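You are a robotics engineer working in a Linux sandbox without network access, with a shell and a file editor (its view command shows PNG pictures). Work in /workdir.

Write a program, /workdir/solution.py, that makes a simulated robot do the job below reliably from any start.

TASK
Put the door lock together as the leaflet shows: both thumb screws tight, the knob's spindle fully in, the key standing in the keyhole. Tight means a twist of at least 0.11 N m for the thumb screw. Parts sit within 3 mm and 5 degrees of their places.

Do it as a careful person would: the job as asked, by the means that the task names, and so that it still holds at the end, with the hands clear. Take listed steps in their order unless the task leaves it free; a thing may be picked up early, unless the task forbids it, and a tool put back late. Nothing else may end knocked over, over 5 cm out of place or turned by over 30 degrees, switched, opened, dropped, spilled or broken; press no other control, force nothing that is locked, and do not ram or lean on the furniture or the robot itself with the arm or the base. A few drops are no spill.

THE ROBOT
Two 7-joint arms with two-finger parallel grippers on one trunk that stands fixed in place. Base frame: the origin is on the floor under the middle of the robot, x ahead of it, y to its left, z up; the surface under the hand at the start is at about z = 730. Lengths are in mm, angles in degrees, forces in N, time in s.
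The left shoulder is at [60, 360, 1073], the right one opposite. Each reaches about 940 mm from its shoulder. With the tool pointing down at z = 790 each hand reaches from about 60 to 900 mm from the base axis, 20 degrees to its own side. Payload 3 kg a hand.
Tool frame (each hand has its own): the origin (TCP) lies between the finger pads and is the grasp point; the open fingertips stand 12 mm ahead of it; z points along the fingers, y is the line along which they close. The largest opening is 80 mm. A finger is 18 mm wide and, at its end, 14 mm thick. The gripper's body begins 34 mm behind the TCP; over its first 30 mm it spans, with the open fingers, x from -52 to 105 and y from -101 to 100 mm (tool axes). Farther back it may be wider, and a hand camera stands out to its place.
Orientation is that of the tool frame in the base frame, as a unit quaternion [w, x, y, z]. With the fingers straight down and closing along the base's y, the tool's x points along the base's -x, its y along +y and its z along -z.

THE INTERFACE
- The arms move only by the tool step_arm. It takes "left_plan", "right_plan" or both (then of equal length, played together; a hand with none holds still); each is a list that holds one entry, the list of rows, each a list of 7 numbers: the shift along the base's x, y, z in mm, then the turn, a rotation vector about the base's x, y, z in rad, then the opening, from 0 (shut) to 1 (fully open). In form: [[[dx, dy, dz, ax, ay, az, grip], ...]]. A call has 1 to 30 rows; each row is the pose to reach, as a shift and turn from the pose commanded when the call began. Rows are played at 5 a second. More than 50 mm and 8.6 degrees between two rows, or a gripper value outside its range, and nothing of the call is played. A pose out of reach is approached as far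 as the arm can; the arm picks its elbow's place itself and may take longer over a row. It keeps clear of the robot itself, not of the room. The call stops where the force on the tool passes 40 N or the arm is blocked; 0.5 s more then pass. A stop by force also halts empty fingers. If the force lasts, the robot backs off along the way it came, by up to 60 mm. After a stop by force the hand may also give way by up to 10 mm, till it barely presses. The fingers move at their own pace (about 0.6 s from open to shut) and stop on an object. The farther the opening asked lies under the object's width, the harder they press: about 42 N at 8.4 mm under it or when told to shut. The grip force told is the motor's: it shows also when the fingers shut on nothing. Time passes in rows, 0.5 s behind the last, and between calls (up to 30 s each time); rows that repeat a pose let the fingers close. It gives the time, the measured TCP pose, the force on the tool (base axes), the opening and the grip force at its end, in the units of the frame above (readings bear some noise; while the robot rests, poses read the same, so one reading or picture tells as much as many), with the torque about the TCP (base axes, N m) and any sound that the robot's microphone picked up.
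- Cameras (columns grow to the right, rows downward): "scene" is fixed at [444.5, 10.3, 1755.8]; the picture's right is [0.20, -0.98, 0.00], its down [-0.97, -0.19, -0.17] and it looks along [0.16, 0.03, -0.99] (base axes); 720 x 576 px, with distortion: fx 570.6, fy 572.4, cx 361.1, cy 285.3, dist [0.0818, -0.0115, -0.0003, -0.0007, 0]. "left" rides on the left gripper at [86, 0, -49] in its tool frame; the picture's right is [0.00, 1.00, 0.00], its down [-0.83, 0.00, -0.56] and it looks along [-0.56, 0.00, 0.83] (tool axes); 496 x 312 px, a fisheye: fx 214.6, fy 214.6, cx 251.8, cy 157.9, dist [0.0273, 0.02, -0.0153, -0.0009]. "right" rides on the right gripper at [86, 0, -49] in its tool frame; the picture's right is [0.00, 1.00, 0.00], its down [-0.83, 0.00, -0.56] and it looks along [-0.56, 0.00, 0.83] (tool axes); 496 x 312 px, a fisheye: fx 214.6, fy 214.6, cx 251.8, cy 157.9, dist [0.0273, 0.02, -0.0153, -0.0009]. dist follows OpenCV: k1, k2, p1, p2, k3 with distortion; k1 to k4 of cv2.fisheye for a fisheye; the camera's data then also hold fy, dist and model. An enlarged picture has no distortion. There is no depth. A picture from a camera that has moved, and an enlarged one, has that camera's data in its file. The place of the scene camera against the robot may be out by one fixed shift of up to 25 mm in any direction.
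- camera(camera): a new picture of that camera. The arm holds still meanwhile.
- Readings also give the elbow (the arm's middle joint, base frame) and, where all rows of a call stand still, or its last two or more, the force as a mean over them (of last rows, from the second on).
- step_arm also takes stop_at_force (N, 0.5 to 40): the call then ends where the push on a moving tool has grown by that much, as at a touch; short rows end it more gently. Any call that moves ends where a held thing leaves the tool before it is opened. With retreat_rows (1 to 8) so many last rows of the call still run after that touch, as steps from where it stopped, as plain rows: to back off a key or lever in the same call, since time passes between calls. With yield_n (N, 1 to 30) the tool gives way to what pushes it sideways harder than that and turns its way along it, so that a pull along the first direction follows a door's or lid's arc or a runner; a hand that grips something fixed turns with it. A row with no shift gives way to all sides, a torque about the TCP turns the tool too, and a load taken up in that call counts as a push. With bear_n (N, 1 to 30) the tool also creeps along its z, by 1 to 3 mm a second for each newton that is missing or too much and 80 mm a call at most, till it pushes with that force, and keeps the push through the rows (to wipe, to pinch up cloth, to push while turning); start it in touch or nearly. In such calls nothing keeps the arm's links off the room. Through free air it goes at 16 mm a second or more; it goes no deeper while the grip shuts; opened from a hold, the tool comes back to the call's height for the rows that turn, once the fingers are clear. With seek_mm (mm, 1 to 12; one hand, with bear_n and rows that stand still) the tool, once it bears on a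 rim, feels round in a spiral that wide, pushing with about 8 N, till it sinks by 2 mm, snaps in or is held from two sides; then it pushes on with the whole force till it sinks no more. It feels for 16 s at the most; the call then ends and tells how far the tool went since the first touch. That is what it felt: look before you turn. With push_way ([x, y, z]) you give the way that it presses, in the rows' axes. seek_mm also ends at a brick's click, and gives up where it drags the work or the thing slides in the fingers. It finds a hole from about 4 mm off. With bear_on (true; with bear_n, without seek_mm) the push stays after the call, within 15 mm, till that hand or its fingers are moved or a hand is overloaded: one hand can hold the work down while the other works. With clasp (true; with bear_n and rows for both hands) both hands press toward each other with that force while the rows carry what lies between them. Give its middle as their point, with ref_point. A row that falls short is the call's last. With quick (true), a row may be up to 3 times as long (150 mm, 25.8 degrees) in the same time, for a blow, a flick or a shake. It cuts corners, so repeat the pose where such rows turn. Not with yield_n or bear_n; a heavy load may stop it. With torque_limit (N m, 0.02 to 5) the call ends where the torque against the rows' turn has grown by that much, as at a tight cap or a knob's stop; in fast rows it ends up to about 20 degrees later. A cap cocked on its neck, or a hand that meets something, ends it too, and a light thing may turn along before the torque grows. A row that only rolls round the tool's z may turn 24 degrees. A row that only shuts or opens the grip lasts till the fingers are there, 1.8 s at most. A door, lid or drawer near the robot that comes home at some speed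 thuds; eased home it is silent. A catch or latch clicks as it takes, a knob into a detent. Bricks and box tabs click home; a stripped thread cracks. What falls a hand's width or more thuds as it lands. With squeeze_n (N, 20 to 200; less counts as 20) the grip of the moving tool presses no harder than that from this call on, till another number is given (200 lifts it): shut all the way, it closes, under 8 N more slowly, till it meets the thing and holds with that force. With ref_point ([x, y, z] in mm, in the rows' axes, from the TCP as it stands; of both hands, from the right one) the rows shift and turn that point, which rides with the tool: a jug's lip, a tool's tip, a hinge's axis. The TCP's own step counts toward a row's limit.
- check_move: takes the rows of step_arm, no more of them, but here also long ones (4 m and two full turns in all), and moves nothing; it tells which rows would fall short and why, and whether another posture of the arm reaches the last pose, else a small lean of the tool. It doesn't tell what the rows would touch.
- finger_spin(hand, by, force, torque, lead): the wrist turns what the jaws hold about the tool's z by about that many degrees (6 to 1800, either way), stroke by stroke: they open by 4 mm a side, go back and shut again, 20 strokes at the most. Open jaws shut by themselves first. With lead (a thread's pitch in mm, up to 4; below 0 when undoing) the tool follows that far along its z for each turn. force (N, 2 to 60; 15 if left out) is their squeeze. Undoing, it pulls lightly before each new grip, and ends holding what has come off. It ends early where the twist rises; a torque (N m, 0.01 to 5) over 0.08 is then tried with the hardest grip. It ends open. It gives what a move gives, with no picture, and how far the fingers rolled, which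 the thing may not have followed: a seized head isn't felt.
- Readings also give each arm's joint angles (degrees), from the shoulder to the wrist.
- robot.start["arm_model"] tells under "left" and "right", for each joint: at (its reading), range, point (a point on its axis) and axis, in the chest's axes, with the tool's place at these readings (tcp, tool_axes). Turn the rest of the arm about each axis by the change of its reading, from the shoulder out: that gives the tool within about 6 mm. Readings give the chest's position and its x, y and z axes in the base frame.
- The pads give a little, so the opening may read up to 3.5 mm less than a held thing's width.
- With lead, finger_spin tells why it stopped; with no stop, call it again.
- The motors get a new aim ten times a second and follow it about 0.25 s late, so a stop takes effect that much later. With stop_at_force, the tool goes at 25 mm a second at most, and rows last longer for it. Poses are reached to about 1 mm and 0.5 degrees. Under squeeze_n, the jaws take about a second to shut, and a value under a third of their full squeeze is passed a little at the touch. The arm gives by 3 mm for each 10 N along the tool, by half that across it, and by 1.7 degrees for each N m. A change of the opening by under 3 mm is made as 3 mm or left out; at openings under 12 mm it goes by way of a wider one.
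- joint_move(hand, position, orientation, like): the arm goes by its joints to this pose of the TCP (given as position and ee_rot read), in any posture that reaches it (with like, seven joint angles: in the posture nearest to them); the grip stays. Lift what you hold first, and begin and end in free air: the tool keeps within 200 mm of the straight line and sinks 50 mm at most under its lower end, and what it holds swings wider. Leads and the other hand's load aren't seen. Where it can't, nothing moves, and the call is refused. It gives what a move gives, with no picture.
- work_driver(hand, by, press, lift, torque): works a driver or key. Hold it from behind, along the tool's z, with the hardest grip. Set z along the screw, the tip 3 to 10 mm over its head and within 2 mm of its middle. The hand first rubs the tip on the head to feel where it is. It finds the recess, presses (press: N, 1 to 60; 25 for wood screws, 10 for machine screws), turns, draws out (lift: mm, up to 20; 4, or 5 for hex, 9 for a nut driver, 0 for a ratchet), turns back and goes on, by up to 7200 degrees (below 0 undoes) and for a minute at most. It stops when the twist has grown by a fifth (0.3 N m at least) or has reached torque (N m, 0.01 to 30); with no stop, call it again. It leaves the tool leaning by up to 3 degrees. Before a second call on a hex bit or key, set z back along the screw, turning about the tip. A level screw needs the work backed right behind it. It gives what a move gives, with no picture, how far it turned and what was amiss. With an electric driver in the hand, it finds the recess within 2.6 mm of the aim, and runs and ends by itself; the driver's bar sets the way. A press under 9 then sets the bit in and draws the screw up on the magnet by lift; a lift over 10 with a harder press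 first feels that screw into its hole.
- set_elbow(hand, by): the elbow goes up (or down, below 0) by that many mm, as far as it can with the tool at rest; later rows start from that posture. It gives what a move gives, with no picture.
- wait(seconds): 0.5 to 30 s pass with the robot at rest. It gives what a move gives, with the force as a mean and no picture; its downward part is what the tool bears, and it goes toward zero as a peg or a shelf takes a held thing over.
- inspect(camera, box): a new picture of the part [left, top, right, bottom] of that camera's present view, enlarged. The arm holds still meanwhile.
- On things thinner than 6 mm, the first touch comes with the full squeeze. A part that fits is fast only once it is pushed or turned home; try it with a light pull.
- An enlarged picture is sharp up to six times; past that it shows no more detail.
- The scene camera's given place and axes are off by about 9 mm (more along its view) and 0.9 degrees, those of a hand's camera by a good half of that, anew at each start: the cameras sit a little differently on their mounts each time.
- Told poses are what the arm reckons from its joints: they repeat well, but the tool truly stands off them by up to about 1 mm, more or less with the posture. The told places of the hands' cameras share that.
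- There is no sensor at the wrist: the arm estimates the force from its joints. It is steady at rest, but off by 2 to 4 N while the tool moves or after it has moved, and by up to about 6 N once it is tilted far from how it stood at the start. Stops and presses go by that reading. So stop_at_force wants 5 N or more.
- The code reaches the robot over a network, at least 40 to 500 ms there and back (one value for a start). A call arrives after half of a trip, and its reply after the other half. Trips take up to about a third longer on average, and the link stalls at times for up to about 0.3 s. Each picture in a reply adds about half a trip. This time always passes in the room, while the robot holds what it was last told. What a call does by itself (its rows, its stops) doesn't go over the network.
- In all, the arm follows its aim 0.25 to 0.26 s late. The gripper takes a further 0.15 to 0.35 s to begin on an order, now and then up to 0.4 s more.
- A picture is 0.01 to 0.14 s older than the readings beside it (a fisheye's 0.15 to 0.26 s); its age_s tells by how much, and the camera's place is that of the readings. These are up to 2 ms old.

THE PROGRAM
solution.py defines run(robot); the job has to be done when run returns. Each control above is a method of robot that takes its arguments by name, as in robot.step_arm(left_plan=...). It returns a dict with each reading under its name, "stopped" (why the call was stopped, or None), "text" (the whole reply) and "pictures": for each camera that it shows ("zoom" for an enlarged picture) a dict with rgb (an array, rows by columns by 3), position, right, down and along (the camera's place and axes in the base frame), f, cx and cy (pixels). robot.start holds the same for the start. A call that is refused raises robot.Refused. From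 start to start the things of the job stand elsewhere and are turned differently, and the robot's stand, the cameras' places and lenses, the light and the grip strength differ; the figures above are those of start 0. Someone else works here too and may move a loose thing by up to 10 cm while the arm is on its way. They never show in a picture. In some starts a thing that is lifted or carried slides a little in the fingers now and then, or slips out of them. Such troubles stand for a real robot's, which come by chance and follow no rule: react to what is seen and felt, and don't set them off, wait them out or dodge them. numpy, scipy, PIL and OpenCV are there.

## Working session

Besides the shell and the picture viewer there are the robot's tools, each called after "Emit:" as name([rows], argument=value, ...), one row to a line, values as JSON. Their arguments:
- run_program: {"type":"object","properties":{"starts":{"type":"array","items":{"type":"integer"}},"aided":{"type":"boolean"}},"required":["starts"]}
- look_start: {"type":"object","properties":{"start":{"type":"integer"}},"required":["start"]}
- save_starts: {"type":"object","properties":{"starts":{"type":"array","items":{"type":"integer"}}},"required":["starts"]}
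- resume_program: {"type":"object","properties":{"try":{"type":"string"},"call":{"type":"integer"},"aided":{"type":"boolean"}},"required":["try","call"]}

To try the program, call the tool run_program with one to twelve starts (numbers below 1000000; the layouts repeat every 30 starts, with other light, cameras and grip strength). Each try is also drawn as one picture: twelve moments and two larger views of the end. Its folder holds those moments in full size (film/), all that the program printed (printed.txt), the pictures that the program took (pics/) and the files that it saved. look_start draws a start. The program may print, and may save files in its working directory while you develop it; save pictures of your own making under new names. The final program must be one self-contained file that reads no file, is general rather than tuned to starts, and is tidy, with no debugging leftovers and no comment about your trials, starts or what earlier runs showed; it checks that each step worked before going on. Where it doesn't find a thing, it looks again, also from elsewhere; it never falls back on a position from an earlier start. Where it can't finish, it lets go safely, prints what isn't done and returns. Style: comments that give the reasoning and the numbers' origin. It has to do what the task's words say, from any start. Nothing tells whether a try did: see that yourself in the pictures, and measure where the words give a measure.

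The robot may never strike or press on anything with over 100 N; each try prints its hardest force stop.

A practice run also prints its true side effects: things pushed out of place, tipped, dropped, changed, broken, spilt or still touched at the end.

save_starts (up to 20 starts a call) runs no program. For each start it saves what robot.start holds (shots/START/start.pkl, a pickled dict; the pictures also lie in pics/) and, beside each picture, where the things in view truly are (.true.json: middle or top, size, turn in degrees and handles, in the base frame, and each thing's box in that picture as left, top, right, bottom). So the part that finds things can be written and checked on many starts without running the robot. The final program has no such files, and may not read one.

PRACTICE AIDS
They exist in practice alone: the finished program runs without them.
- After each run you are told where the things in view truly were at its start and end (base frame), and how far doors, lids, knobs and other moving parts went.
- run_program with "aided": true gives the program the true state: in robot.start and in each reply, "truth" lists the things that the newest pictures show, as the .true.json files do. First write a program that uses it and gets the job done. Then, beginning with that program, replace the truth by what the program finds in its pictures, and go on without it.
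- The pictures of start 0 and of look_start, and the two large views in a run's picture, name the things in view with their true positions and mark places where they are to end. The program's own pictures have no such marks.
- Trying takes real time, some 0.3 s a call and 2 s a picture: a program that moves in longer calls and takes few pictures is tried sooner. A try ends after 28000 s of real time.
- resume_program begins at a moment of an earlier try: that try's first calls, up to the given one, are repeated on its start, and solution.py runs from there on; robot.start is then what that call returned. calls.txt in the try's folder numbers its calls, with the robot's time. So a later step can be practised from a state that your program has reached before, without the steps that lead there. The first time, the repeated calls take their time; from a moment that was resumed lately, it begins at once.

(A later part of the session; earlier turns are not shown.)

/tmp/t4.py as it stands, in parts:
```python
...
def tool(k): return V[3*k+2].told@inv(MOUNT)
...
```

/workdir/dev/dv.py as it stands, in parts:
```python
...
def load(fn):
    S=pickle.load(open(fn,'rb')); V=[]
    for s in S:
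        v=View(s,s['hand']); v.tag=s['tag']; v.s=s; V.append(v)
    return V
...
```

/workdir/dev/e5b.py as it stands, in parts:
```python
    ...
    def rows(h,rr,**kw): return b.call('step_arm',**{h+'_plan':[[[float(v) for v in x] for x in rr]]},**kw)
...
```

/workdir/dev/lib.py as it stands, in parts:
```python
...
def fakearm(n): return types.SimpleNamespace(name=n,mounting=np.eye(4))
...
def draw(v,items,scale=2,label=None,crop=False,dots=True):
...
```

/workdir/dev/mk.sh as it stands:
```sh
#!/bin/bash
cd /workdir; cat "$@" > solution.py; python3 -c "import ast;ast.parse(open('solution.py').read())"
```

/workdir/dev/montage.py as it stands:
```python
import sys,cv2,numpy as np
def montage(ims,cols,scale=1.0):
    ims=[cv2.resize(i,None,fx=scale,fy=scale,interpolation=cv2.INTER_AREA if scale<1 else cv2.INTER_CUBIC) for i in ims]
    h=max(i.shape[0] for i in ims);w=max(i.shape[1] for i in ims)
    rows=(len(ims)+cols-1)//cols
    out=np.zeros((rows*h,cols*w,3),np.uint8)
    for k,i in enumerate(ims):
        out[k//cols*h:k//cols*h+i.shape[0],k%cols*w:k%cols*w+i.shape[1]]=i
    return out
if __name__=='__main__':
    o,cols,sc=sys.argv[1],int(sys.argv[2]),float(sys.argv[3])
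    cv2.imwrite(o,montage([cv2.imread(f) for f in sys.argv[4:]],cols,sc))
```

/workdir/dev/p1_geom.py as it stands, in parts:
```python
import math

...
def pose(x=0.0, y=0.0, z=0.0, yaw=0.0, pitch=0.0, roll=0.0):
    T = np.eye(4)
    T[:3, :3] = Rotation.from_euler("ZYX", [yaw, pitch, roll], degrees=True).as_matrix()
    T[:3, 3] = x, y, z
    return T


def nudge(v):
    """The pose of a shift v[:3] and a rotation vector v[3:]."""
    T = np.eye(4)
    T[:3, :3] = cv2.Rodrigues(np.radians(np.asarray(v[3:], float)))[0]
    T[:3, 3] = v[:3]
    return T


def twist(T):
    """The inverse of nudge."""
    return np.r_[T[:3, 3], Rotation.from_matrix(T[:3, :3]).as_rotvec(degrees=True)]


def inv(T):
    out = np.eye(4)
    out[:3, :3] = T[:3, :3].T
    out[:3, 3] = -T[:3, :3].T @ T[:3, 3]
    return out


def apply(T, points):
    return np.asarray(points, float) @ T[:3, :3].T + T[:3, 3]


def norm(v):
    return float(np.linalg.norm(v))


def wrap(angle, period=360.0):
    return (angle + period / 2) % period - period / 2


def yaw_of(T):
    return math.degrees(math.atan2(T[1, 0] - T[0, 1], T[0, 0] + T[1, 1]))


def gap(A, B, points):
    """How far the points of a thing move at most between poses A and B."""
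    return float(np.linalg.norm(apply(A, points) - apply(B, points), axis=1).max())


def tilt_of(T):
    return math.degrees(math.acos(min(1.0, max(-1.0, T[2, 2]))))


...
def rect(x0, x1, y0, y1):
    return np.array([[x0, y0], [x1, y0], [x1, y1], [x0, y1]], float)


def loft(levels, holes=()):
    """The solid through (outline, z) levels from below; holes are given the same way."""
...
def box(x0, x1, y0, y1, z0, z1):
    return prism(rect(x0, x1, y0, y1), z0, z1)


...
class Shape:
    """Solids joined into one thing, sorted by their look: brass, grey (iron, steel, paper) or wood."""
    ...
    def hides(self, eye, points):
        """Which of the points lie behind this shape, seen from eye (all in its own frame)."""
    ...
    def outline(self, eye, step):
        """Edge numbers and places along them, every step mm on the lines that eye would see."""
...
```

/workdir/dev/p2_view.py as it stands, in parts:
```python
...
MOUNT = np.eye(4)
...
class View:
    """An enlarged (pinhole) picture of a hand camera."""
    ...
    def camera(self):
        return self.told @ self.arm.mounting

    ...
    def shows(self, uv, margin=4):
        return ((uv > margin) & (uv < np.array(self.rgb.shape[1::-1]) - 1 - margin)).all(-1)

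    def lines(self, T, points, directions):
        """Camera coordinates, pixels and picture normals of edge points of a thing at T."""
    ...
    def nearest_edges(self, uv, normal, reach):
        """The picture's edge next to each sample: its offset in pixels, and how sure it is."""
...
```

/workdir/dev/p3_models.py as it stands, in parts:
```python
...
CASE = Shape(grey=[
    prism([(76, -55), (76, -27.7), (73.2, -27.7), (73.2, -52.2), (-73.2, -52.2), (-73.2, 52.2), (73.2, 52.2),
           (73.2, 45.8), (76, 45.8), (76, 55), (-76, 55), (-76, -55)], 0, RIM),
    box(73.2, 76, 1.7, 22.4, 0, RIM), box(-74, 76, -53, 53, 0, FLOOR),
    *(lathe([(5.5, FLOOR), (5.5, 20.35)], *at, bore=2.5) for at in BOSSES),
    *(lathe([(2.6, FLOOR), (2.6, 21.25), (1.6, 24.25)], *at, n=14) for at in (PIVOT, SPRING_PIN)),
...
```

View /workdir/out/a.png

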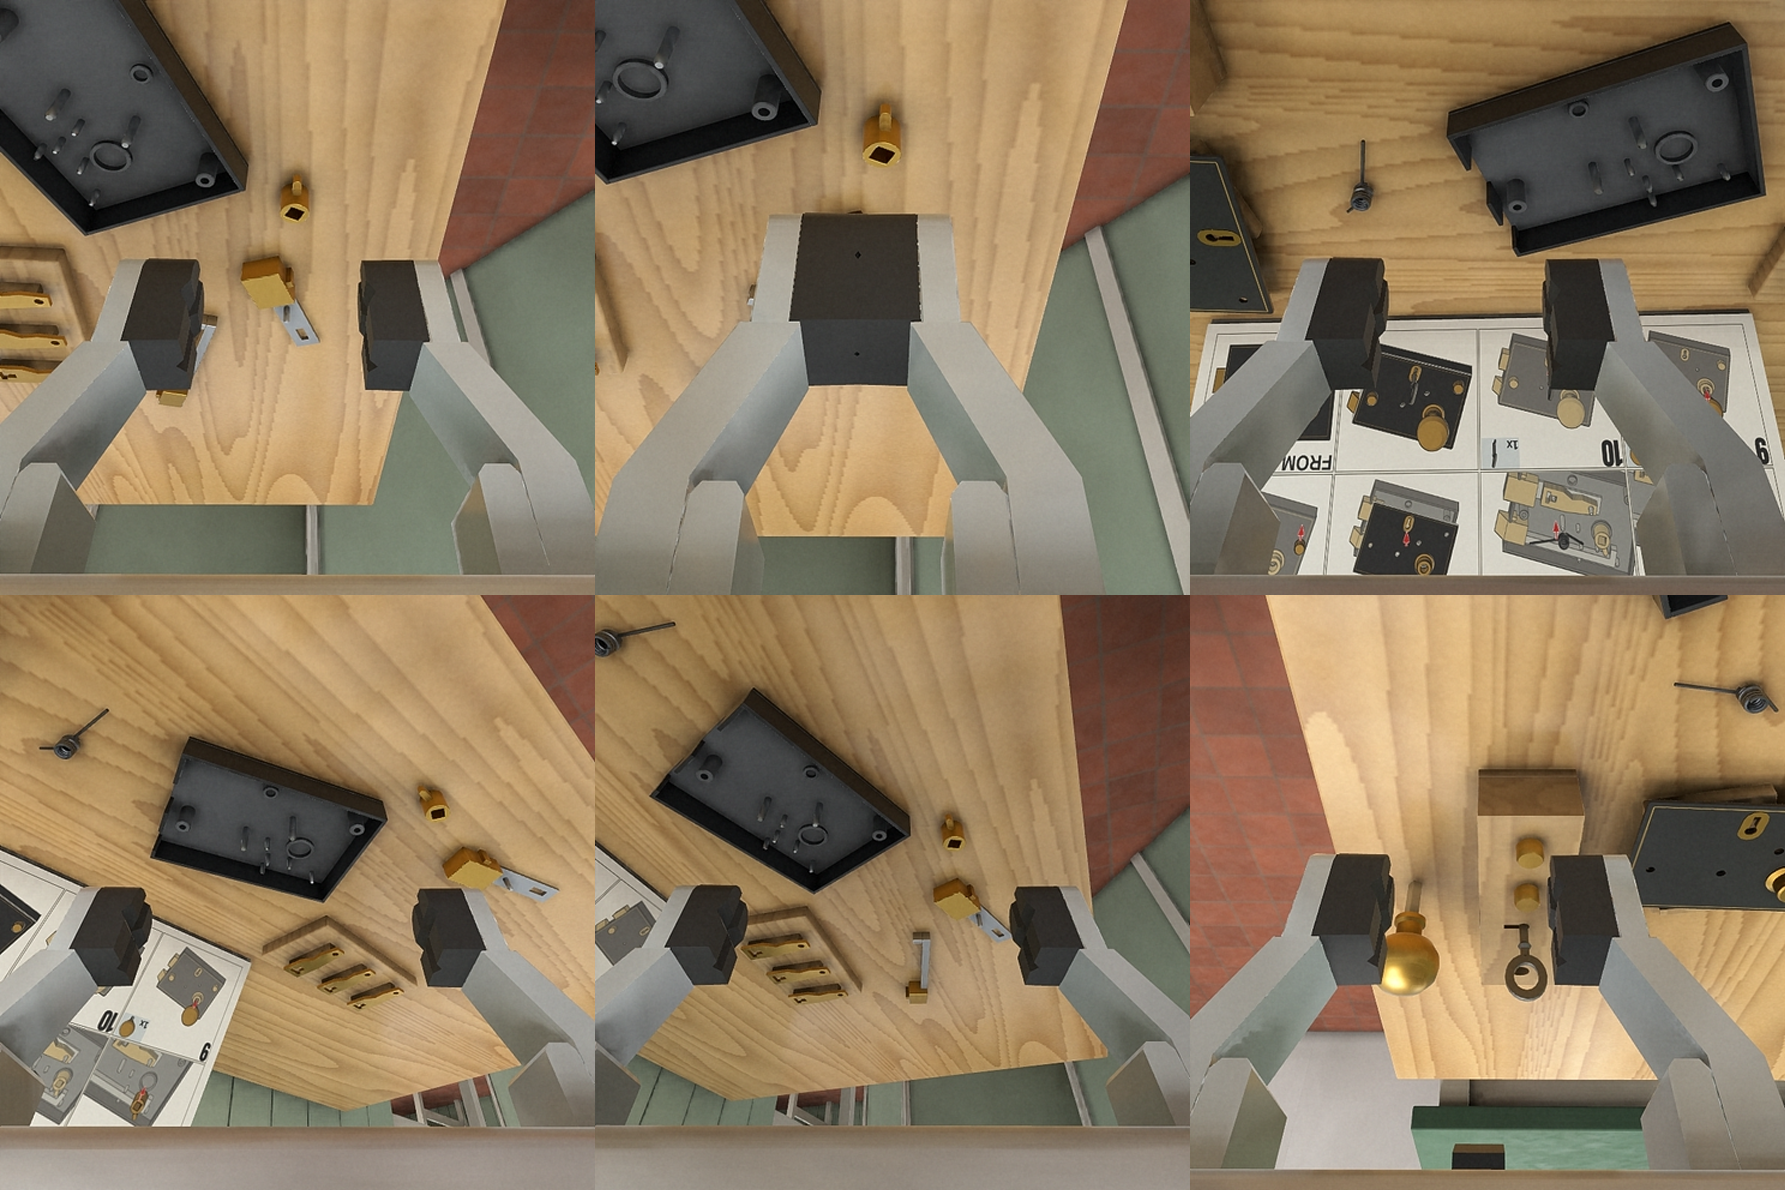

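```bash
cd /workdir && cat > dev/fitf.py <<'E'
exec(open('/workdir/dev/lib.py').read())
S=pickle.load(open('dev/fing0.pkl','rb'))
arm=fakearm('left'); arm.mounting=nudge([3.8,-4.78,-2.89,-.24,.09,-.24])
V=[]
for i in (2,5,8,11,14,17):
    v=View(S[i],arm); v.told=MOUNT.copy(); v.w=S[i]['width']; V.append(v)
P=dict(xt=8.6,xb=8.9,tip=12,top=-5.5,pt=9,pb=9.3,back=14.2,backb=14.5,a0=6.5,a1=16,b0=17,b1=26,zb=-22,xa=9,xc=10.5,c0=8,bx=15,bz=-34)
def finger(p):
    g=types.SimpleNamespace(**p)
    return Shape(grey=[loft([(rect(-g.xb,g.xb,0,g.pb),g.top),(rect(-g.xt,g.xt,0,g.pt),g.tip)]),
      loft([(rect(-g.xb,g.xb,g.pb,g.backb),g.top),(rect(-g.xt,g.xt,g.pt,g.back),g.tip)]),
      loft([(rect(-g.xc,g.xc,g.b0,g.b1),-40),(rect(-g.xc,g.xc,g.b0,g.b1),g.zb),(rect(-g.xa,g.xa,g.a0,g.a1),g.top)]),
      box(-g.xc,g.xc,g.c0,g.b0,-40,g.zb)]),Shape(grey=[box(-g.bx,g.bx,-100,100,-45,g.bz)])
def items(v,F,B): return [(F,pose(y=v.w/2)),(F,pose(yaw=180)@pose(y=v.w/2)),(B,np.eye(4))]
def show():
    F,B=finger(P)
    cv2.imwrite('out/a.png',montage([draw(V[k],items(V[k],F,B))[300:] for k in (0,1,3,5)],2,1))
if __name__=='__main__':
    keys=list(P)
    for reach in (10,7,5,3,3,2):
        F,B=finger(P); rows=[];rhs=[]
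        FF=[finger({**P,k:P[k]+0.02}) for k in keys]
        for v in V:
            it=items(v,F,B)
            for n,(sh,T) in enumerate(it):
                eye=(inv(T)@v.camera)[:3,3]; e,t=sh.outline(eye,0.7); p,d=sh.at(e,t)
                _,uv,nr=v.lines(T,p,d); keep=v.shows(uv)&~sh.hides(eye,p)
                if n<2: keep&=~B.hides(v.camera[:3,3],apply(T,p))
                e,t,uv,nr=e[keep],t[keep],uv[keep],nr[keep]
                off,sure=v.nearest_edges(uv,nr,reach); w=np.sqrt(sure/(1+(off/max(.7,.3*reach))**2)**2)
                J=np.array([((v.lines(T,*f[n==2].at(e,t))[1]-uv)*nr).sum(1)/0.02 if len(f[n==2].edges)==len(sh.edges) else np.zeros(len(e)) for f in FF]).T
                rows.append(J*w[:,None]); rhs.append(off*w)
        A=np.vstack(rows+[np.eye(len(keys))*4]); b=np.concatenate(rhs+[np.zeros(len(keys))])
        dx=np.linalg.lstsq(A,b,rcond=None)[0]
        for k,d in zip(keys,dx): P[k]+=d
    print({k:round(float(v),2) for k,v in P.items()}); show()
E
python3 dev/fitf.py
```

```text
Traceback (most recent call last):
  File "/workdir/dev/fitf.py", line 30, in <module>
    off,sure=v.nearest_edges(uv,nr,reach); w=np.sqrt(sure/(1+(off/max(.7,.3*reach))**2)**2)
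             ~~~~~~~~~~~~~~~^^^^^^^^^^^^^
  File "p2_view", line 98, in nearest_edges
cv2.error: OpenCV(4.12.0) /io/opencv/modules/imgproc/src/imgwarp.cpp:1703: error: (-215:Assertion failed) !_map1.empty() in function 'remap'
```

View /workdir/out/a.png

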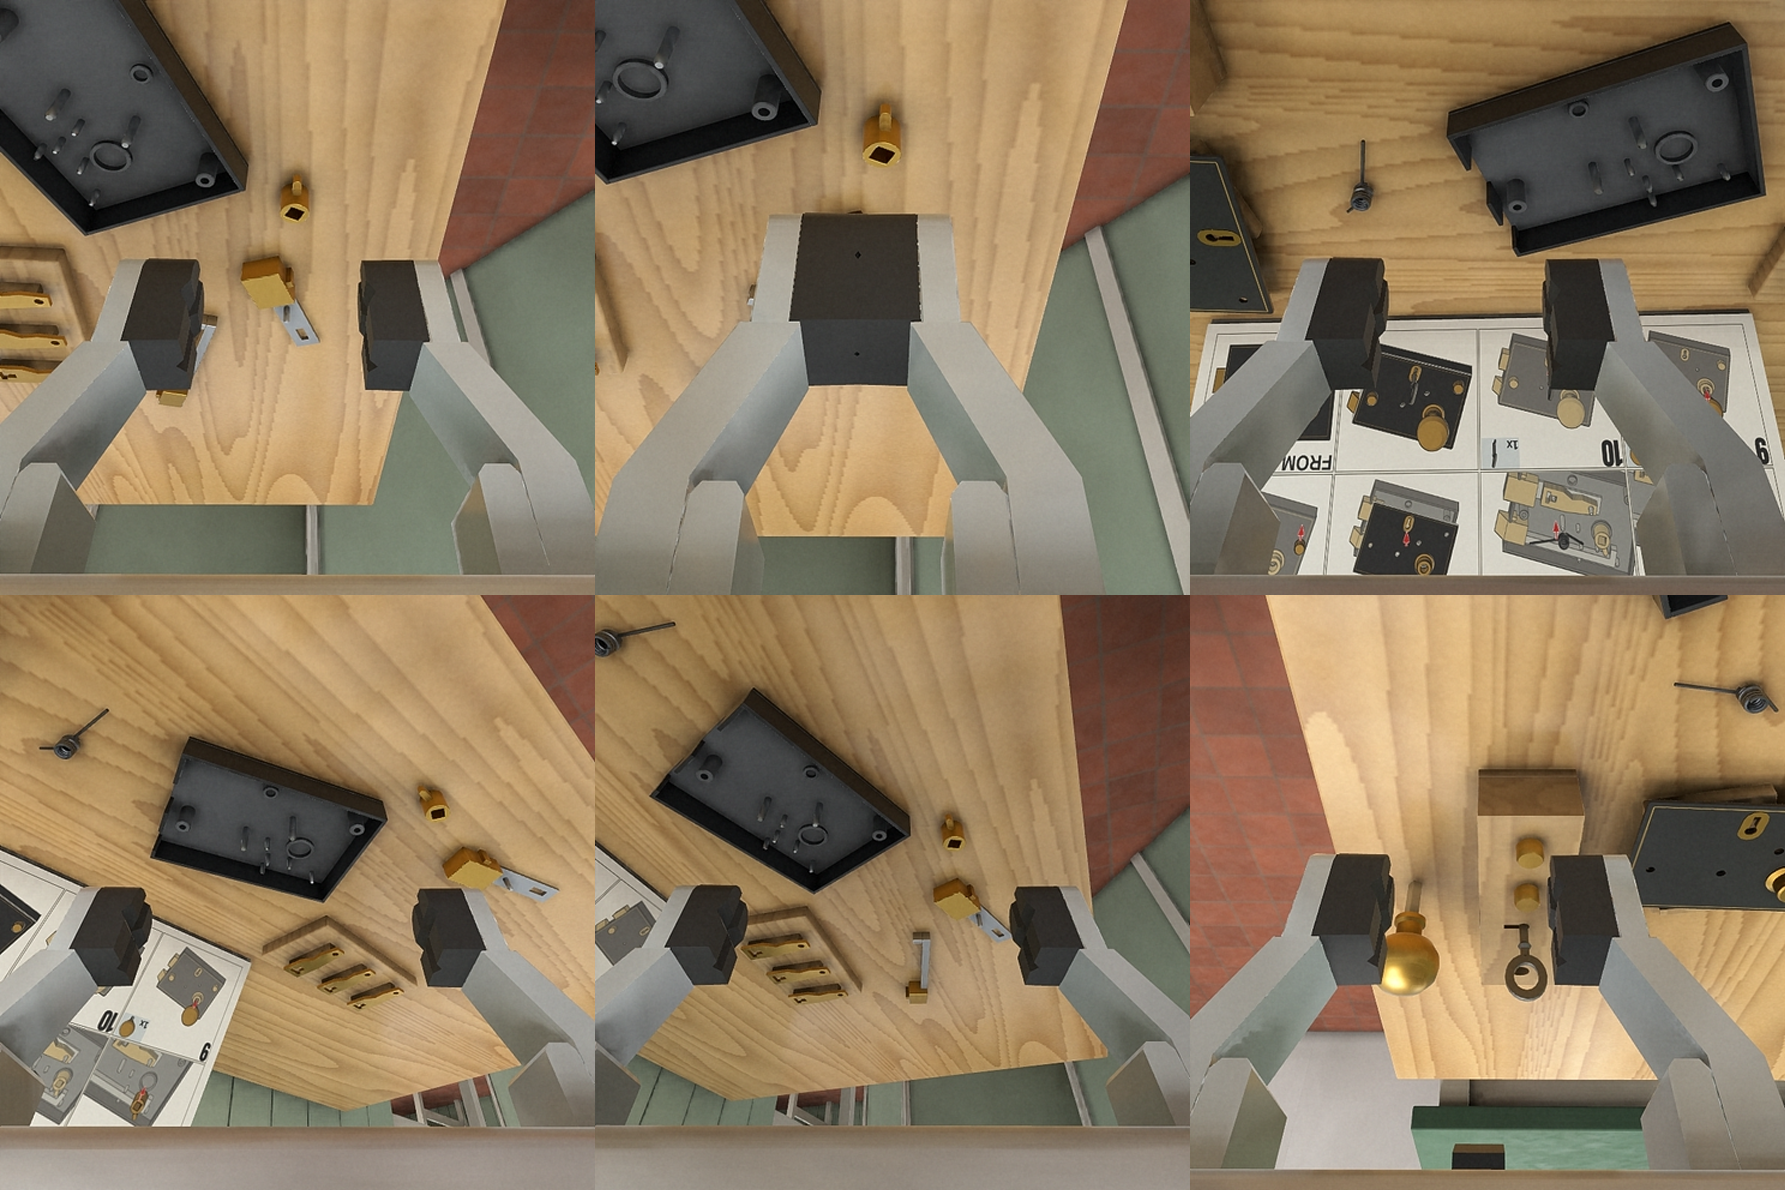

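```bash
cd /workdir && sed -i 's/                e,t,uv,nr=e\[keep\],t\[keep\],uv\[keep\],nr\[keep\]/                if keep.sum()<2: continue\n&/' dev/fitf.py && python3 dev/fitf.py
```

```text
{'xt': 7.91, 'xb': 8.84, 'tip': 10.93, 'top': -5.05, 'pt': 9.78, 'pb': 9.51, 'back': 14.65, 'backb': 14.46, 'a0': 7.07, 'a1': 15.85, 'b0': 17.19, 'b1': 25.11, 'zb': -22.14, 'xa': 8.35, 'xc': 10.82, 'c0': 7.9, 'bx': 14.98, 'bz': -34.08}
```

View /workdir/out/a.png

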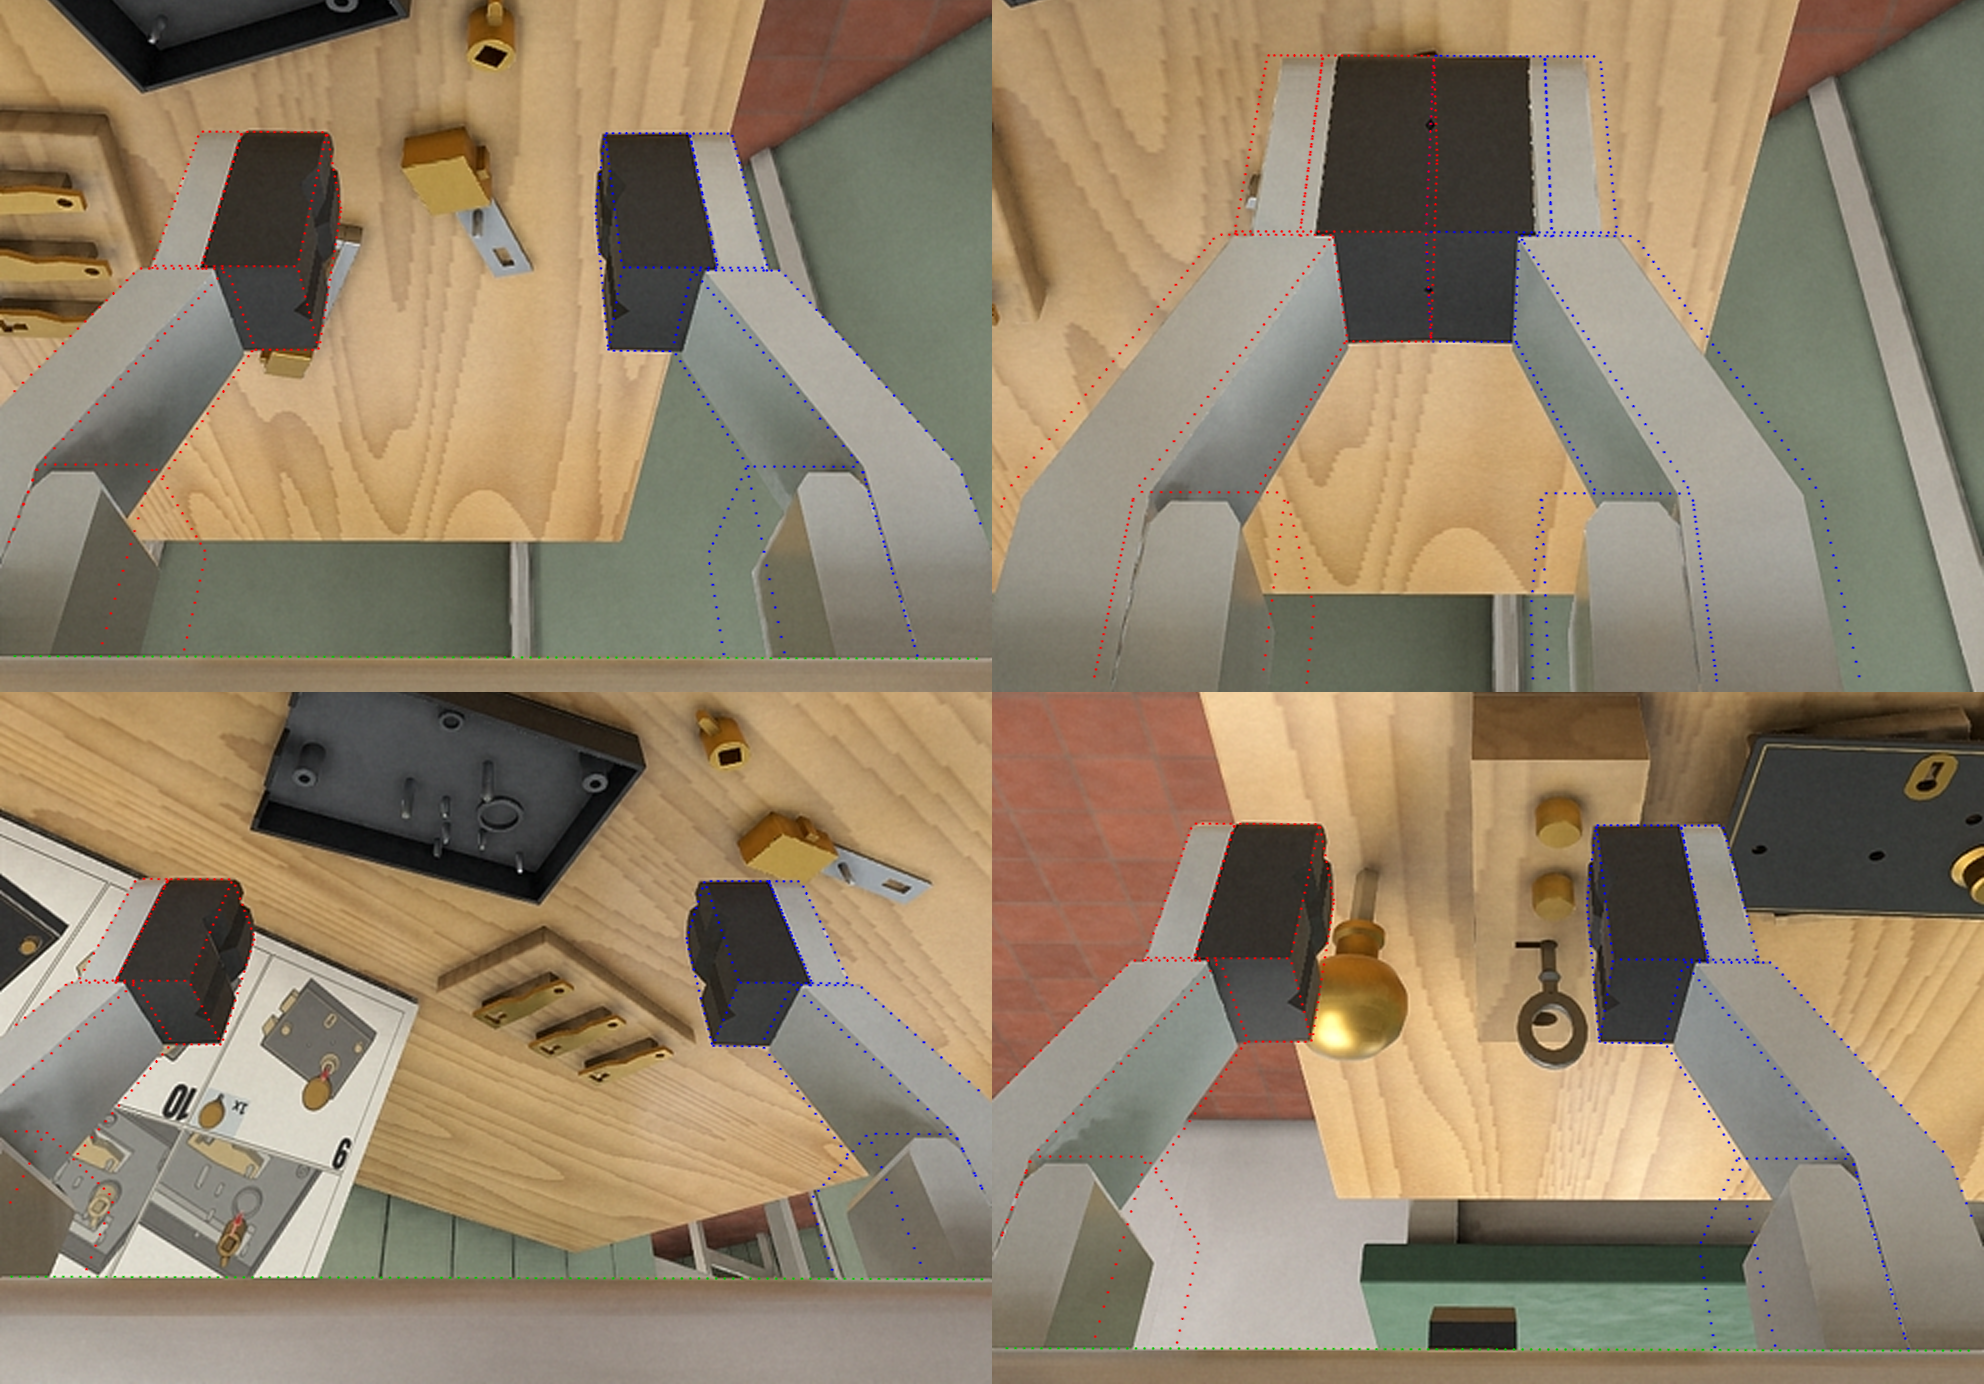

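```bash
cd /workdir && sed -i 's/for i in (2,5,8,11,14,17):/for i in (2,8,11,14,17):/; s/for k in (0,1,3,5)/for k in (0,1,3,4)/' dev/fitf.py && python3 dev/fitf.py
cat > dev/p4_arm.py <<'E'
# ----------------------------------------------------------------------------
# The arms.
# ----------------------------------------------------------------------------

DOWN = pose(pitch=180)  # fingers down, the camera on the robot's side
OPEN, TIP = 80.0, 12.0  # the widest opening; how far the fingertips stand ahead of the TCP
# The finger at +y as its own camera sees it, from the pad's face: pad, tip and shank.
FINGER = [loft([(rect(-8.85, 8.85, 0, 9.5), -5.05), (rect(-7.9, 7.9, 0, 9.75), 10.95)]),
          loft([(rect(-8.85, 8.85, 9.5, 14.45), -5.05), (rect(-7.9, 7.9, 9.75, 14.65), 10.95)]),
          loft([(rect(-10.8, 10.8, 17.2, 25.1), -22.1), (rect(-8.35, 8.35, 7.05, 15.85), -5.05)])]
# What a finger hides, with a millimetre to spare.
FINGER_SHADE = Shape(grey=[loft([(rect(-12, 12, 10, 27), -40), (rect(-12, 12, 10, 27), -22),
                                 (rect(-10, 10, 4, 17), -6.2)]), box(-9.7, 9.7, -0.3, 15.5, -6.2, 11.8)])
PALM = Shape(grey=[box(-15, 15, -100, 100, -45, -34.1)])


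def cloud(spacing, *levels):
    """Points throughout the solid through these (x0, x1, y0, y1, z) levels."""
    points = []
    for a, b in zip(levels, levels[1:]):
        for x0, x1, y0, y1, z in np.linspace(a, b, int(abs(a[4] - b[4]) / spacing / 2) + 2):
            x, y = np.meshgrid(*(np.linspace(lo, hi, int((hi - lo) / spacing) + 2) for lo, hi in ((x0, x1), (y0, y1))))
            points.append(np.c_[x.ravel(), y.ravel(), np.full(x.size, z)])
    return np.vstack(points)


# For keeping clear of things: a finger, and the palm, plug, camera and wrist behind it.
FINGER_POINTS = cloud(2.4, (-9, 9, 0, 14.6, TIP), (-9, 9, 0, 15.9, -5), (-11, 11, 12, 26, -22))
HAND_POINTS = np.vstack([cloud(9, (-16, 16, -104, 104, -34), (-32, 32, -104, 104, -70), (-32, 32, -104, 104, -100)),
                         cloud(9, (-54, -30, -22, 22, -42), (-54, -30, -22, 22, -88)),
                         cloud(9, (73, 116, -18, 18, -47), (30, 116, -18, 18, -88)),
                         cloud(18, (-50, 50, -50, 50, -100), (-70, 70, -70, 70, -170), (-70, 70, -70, 70, -260))])


class Trouble(Exception):
    """A step did not go as planned."""


def hand_at(point, heading, lean=0.0):
    """Fingers down at that point, turned to heading; a lean about the closing line lifts the camera's side."""
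    return pose(*point, heading, 180 + lean)


def raised(T, by):
    return pose(z=by) @ T


def finger_poses(width):
    return pose(y=width / 2), pose(yaw=180) @ pose(y=width / 2)


def finger_points(width):
    return np.vstack([apply(T, FINGER_POINTS) for T in finger_poses(width)])


def lean_and_heading(T):
    """A tool's orientation as a turn about the vertical followed by the shortest tilt (a rotation vector)."""
    axis = np.cross([0, 0, -1], T[:3, 2])
    tilt = axis / (norm(axis) + 1e-12) * (180 - tilt_of(T))
    return tilt, yaw_of(nudge(np.r_[0, 0, 0, -tilt]) @ T @ DOWN)


class Arm:
    def __init__(self, robot, name):
        self.robot, self.name, self.side = robot, name, 1 if name == "left" else -1
        self.lens = robot.start["pictures"][name]
        model = robot.start["arm_model"][name]
        self.shoulder = np.add(robot.start["chest position"], model["point"][0])
        self.roll_middle = -self.side * abs(np.mean(model["range"][6]))
        self.mounting = np.eye(4)  # the camera's true place against the told one
        self.wood = None  # the table's hues in this camera
        self.bias = np.zeros(3)  # from the told TCP to the one that the pictures tell, which is steadier
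        self.opening = OPEN  # as asked; width is what the fingers read
        self.load, self.hold = None, None  # the thing in the fingers, and its pose in the tool frame
        self.read(robot.start)

    def read(self, reply):
        w, x, y, z = reply[self.name + "_ee_rot"]
        self.T = pose(*(reply[self.name + "_position"] + self.bias))
        self.T[:3, :3] = Rotation.from_quat([x, y, z, w]).as_matrix()
        self.width = reply[self.name + "_grip_width"]
        self.force = np.array(reply[self.name + "_contact_force"], float)
        self.reply = reply
        if self.load:
            self.load.T = self.T @ self.hold

    def roll(self, T):
        """How far from the middle of its range the last joint stands for that pose."""
        azimuth = math.degrees(math.atan2(*(T[:3, 3] - self.shoulder)[1::-1]))
        return wrap(lean_and_heading(T)[1] - azimuth - self.roll_middle), azimuth

    def spare(self, T):
        """By how many mm or degrees the pose is within reach. By the arm's model, the wrist lies
        207 mm behind the TCP and 88 mm beside the tool's axis, at most 719 mm from the shoulder."""
        offset = T[:3, 3] - 207 * T[:3, 2] - self.shoulder
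        along = offset @ T[:3, 2]
        return min(719 - math.hypot(norm(offset - along * T[:3, 2]) - 88, along), 156 - abs(self.roll(T)[0]))

    def between(self, A, B, step=45.0):
        """Poses from A (left out) to B, at most step mm apart, turning the way that the last joint can."""
        (tilt_a, heading), (tilt_b, _) = lean_and_heading(A), lean_and_heading(B)
        turn = sum(self.roll(B)) - sum(self.roll(A))
        # A row may turn 8.6 degrees for its 50 mm; the first and last rows are halves, to ease in and out.
        length = max(norm(B[:3, 3] - A[:3, 3]), 5.6 * (abs(turn) + norm(tilt_b - tilt_a)))
        count = max(1, math.ceil(length / step))
        shares = np.r_[np.arange(0.5, count) / count, 1] if count > 1 else [1]
        return [nudge(np.r_[A[:3, 3] + s * (B[:3, 3] - A[:3, 3]), tilt_a + s * (tilt_b - tilt_a)])
                @ hand_at((0, 0, 0), heading + s * turn) for s in shares]

    def play(self, poses, **options):
        """Runs through the poses; tells why it stopped early, if it did."""
        origin, poses = self.T, list(poses)
        while poses:
            rows = []
            while poses and len(rows) < 30 and not (rows and norm(rows[-1][3:6]) > 2.8):
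                last = poses.pop(0)
                turn = Rotation.from_matrix(last[:3, :3] @ origin[:3, :3].T).as_rotvec()
                rows.append([float(v) for v in (*(last[:3, 3] - origin[:3, 3]), *turn, self.opening / OPEN)])
            self.read(self.robot.step_arm(**{self.name + "_plan": [rows]}, **options))
            if self.reply["stopped"]:
                return self.reply["stopped"]
            origin = last
        return None

    def go(self, *goals, step=45.0, **options):
        """Straight from goal to goal, with a row of rest at each, so that no corner is cut."""
        poses, start = [], self.T
        for goal in goals:
            if gap(start, goal, FINGER_POINTS[::50]) > 0.3:
                poses += self.between(start, goal, step) + [goal]
                start = goal
        return self.play(poses, **options)

    def shift(self, x=0.0, y=0.0, z=0.0, step=45.0, **options):
        return self.go(pose(x, y, z) @ self.T, step=step, **options)

    def open_to(self, width):
        self.opening = min(width, OPEN)
        self.play([self.T] * 2)

    def window(self, middle, half):
        """An enlarged picture, given by its middle and half its width on the plane 1 ahead of the camera."""
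        rays = middle + half * np.array([[-1, 0], [0, -1], [1, 0], [0, 1]])
        radius = np.linalg.norm(rays, axis=1, keepdims=True) + 1e-9
        angle, lens = np.arctan(radius), self.lens
        bent = angle * (1 + sum(k * angle ** (2 * n + 2) for n, k in enumerate(lens["dist"])))
        uv = rays / radius * bent * [lens["f"], lens["fy"]] + [lens["cx"], lens["cy"]]
        uv = np.clip(uv, 0, lens["rgb"].shape[1::-1])
        reply = self.robot.inspect(camera=self.name, box=[int(round(uv[k, k % 2])) for k in range(4)])
        view = View(reply["pictures"]["zoom"], self)
        self.bias += 0.3 * (view.tool[:3, 3] - self.T[:3, 3])
        self.T = view.tool
        view.blockers = [(PALM, self.T), *((FINGER_SHADE, self.T @ T) for T in finger_poses(self.width))]
        if self.load:
            self.load.T = self.T @ self.hold
        return view

    def look(self, points):
        """An enlarged picture of these points of the room. Under a half width of 0.19 it gets no sharper."""
        local = apply(inv(self.T @ MOUNT @ self.mounting), points)
        rays = np.clip(local[:, :2] / np.maximum(local[:, 2:], 10), (-1.3, -0.9), (1.3, 0.9))
        low, high = rays.min(0), rays.max(0)
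        return self.window(np.clip((low + high) / 2, (-1.1, -0.72), (1.1, 0.72)), max((high - low).max() / 2 + 0.03, 0.19))

    def own_view(self, view):
        """The view with the tool frame for its room."""
        own = copy.copy(view)
        own.told, own.blockers = MOUNT, [(shape, inv(view.tool) @ T) for shape, T in view.blockers]
        return own


E
sed -i 's/^import math$/import copy\nimport math/' dev/p1_geom.py
cat > dev/e7.py <<'E'
import pickle
def run(robot):
    out={}
    arms=[Arm(robot,n) for n in ('left','right')]
    for a in arms: a.go(hand_at((480,a.side*470,1060),-a.side*90))
    case=[t for t in robot.start['truth'] if t['name']=='lock case'][0]
    C=pose(*case['centre'][:2],730,case['yaw']); out['case']=C
    def keep(a,v,tag): out.setdefault(a.name,[]).append(dict(tag=tag,rgb=v.rgb,f=v.f,cx=v.centre[0],cy=v.centre[1],right=v.told[:3,0],down=v.told[:3,1],along=v.told[:3,2],position=v.told[:3,3],width=a.width))
    for a in arms:
        a.go(hand_at((600,a.side*450,1000),0))
        for w in (80,50,20):
            a.open_to(w); keep(a,a.look(apply(a.T,np.r_[finger_points(w+8),[(15,0,-36)]])),'pads')
        a.open_to(80)
        az=math.degrees(math.atan2(*(C[:3,3]-a.shoulder)[1::-1]))
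        for h,lean,elev in ((0,0,50),(-a.side*90,15,70),(-a.side*180,34,90),(-a.side*90,34,90),(0,34,90),(a.side*90,15,70),(0,-10,35)):
            R=hand_at((0,0,0),az+h,lean); back=apply(pose(yaw=az+h,pitch=90-elev-90*0)@np.eye(4),[0,0,1]); back[:2]*=-1
            eye=C[:3,3]+[0,0,10]+215*back
            T=pose(*(eye-apply(R,MOUNT[:3,3])))@R
            print(a.name,h,lean,elev,T[:3,3].round(),round(a.spare(T)))
            if a.spare(T)<5 or T[0,3]>810: continue
            up=max(T[2,3],a.T[2,3],900)
            r=a.go(raised(a.T,up-a.T[2,3]),raised(T,up-T[2,3]),T)
            print(r,twist(inv(T)@a.T).round(1),a.reply[a.name+'_joint angles'][6],round(a.roll(T)[0]))
            keep(a,a.look(apply(C,CASE.points)),'case')
        a.go(raised(a.T,1000-a.T[2,3]),hand_at((480,a.side*470,1060),-a.side*90))
    pickle.dump(out,open('cal.pkl','wb'))
E
dev/mk.sh dev/p1_geom.py dev/p2_view.py dev/p3_models.py dev/p4_arm.py dev/e7.py
```

```text
{'xt': 7.89, 'xb': 8.86, 'tip': 10.95, 'top': -5.09, 'pt': 9.78, 'pb': 9.51, 'back': 14.66, 'backb': 14.44, 'a0': 8.05, 'a1': 15.63, 'b0': 17.27, 'b1': 25.17, 'zb': -22.09, 'xa': 8.67, 'xc': 10.69, 'c0': 7.9, 'bx': 14.98, 'bz': -34.08}
```

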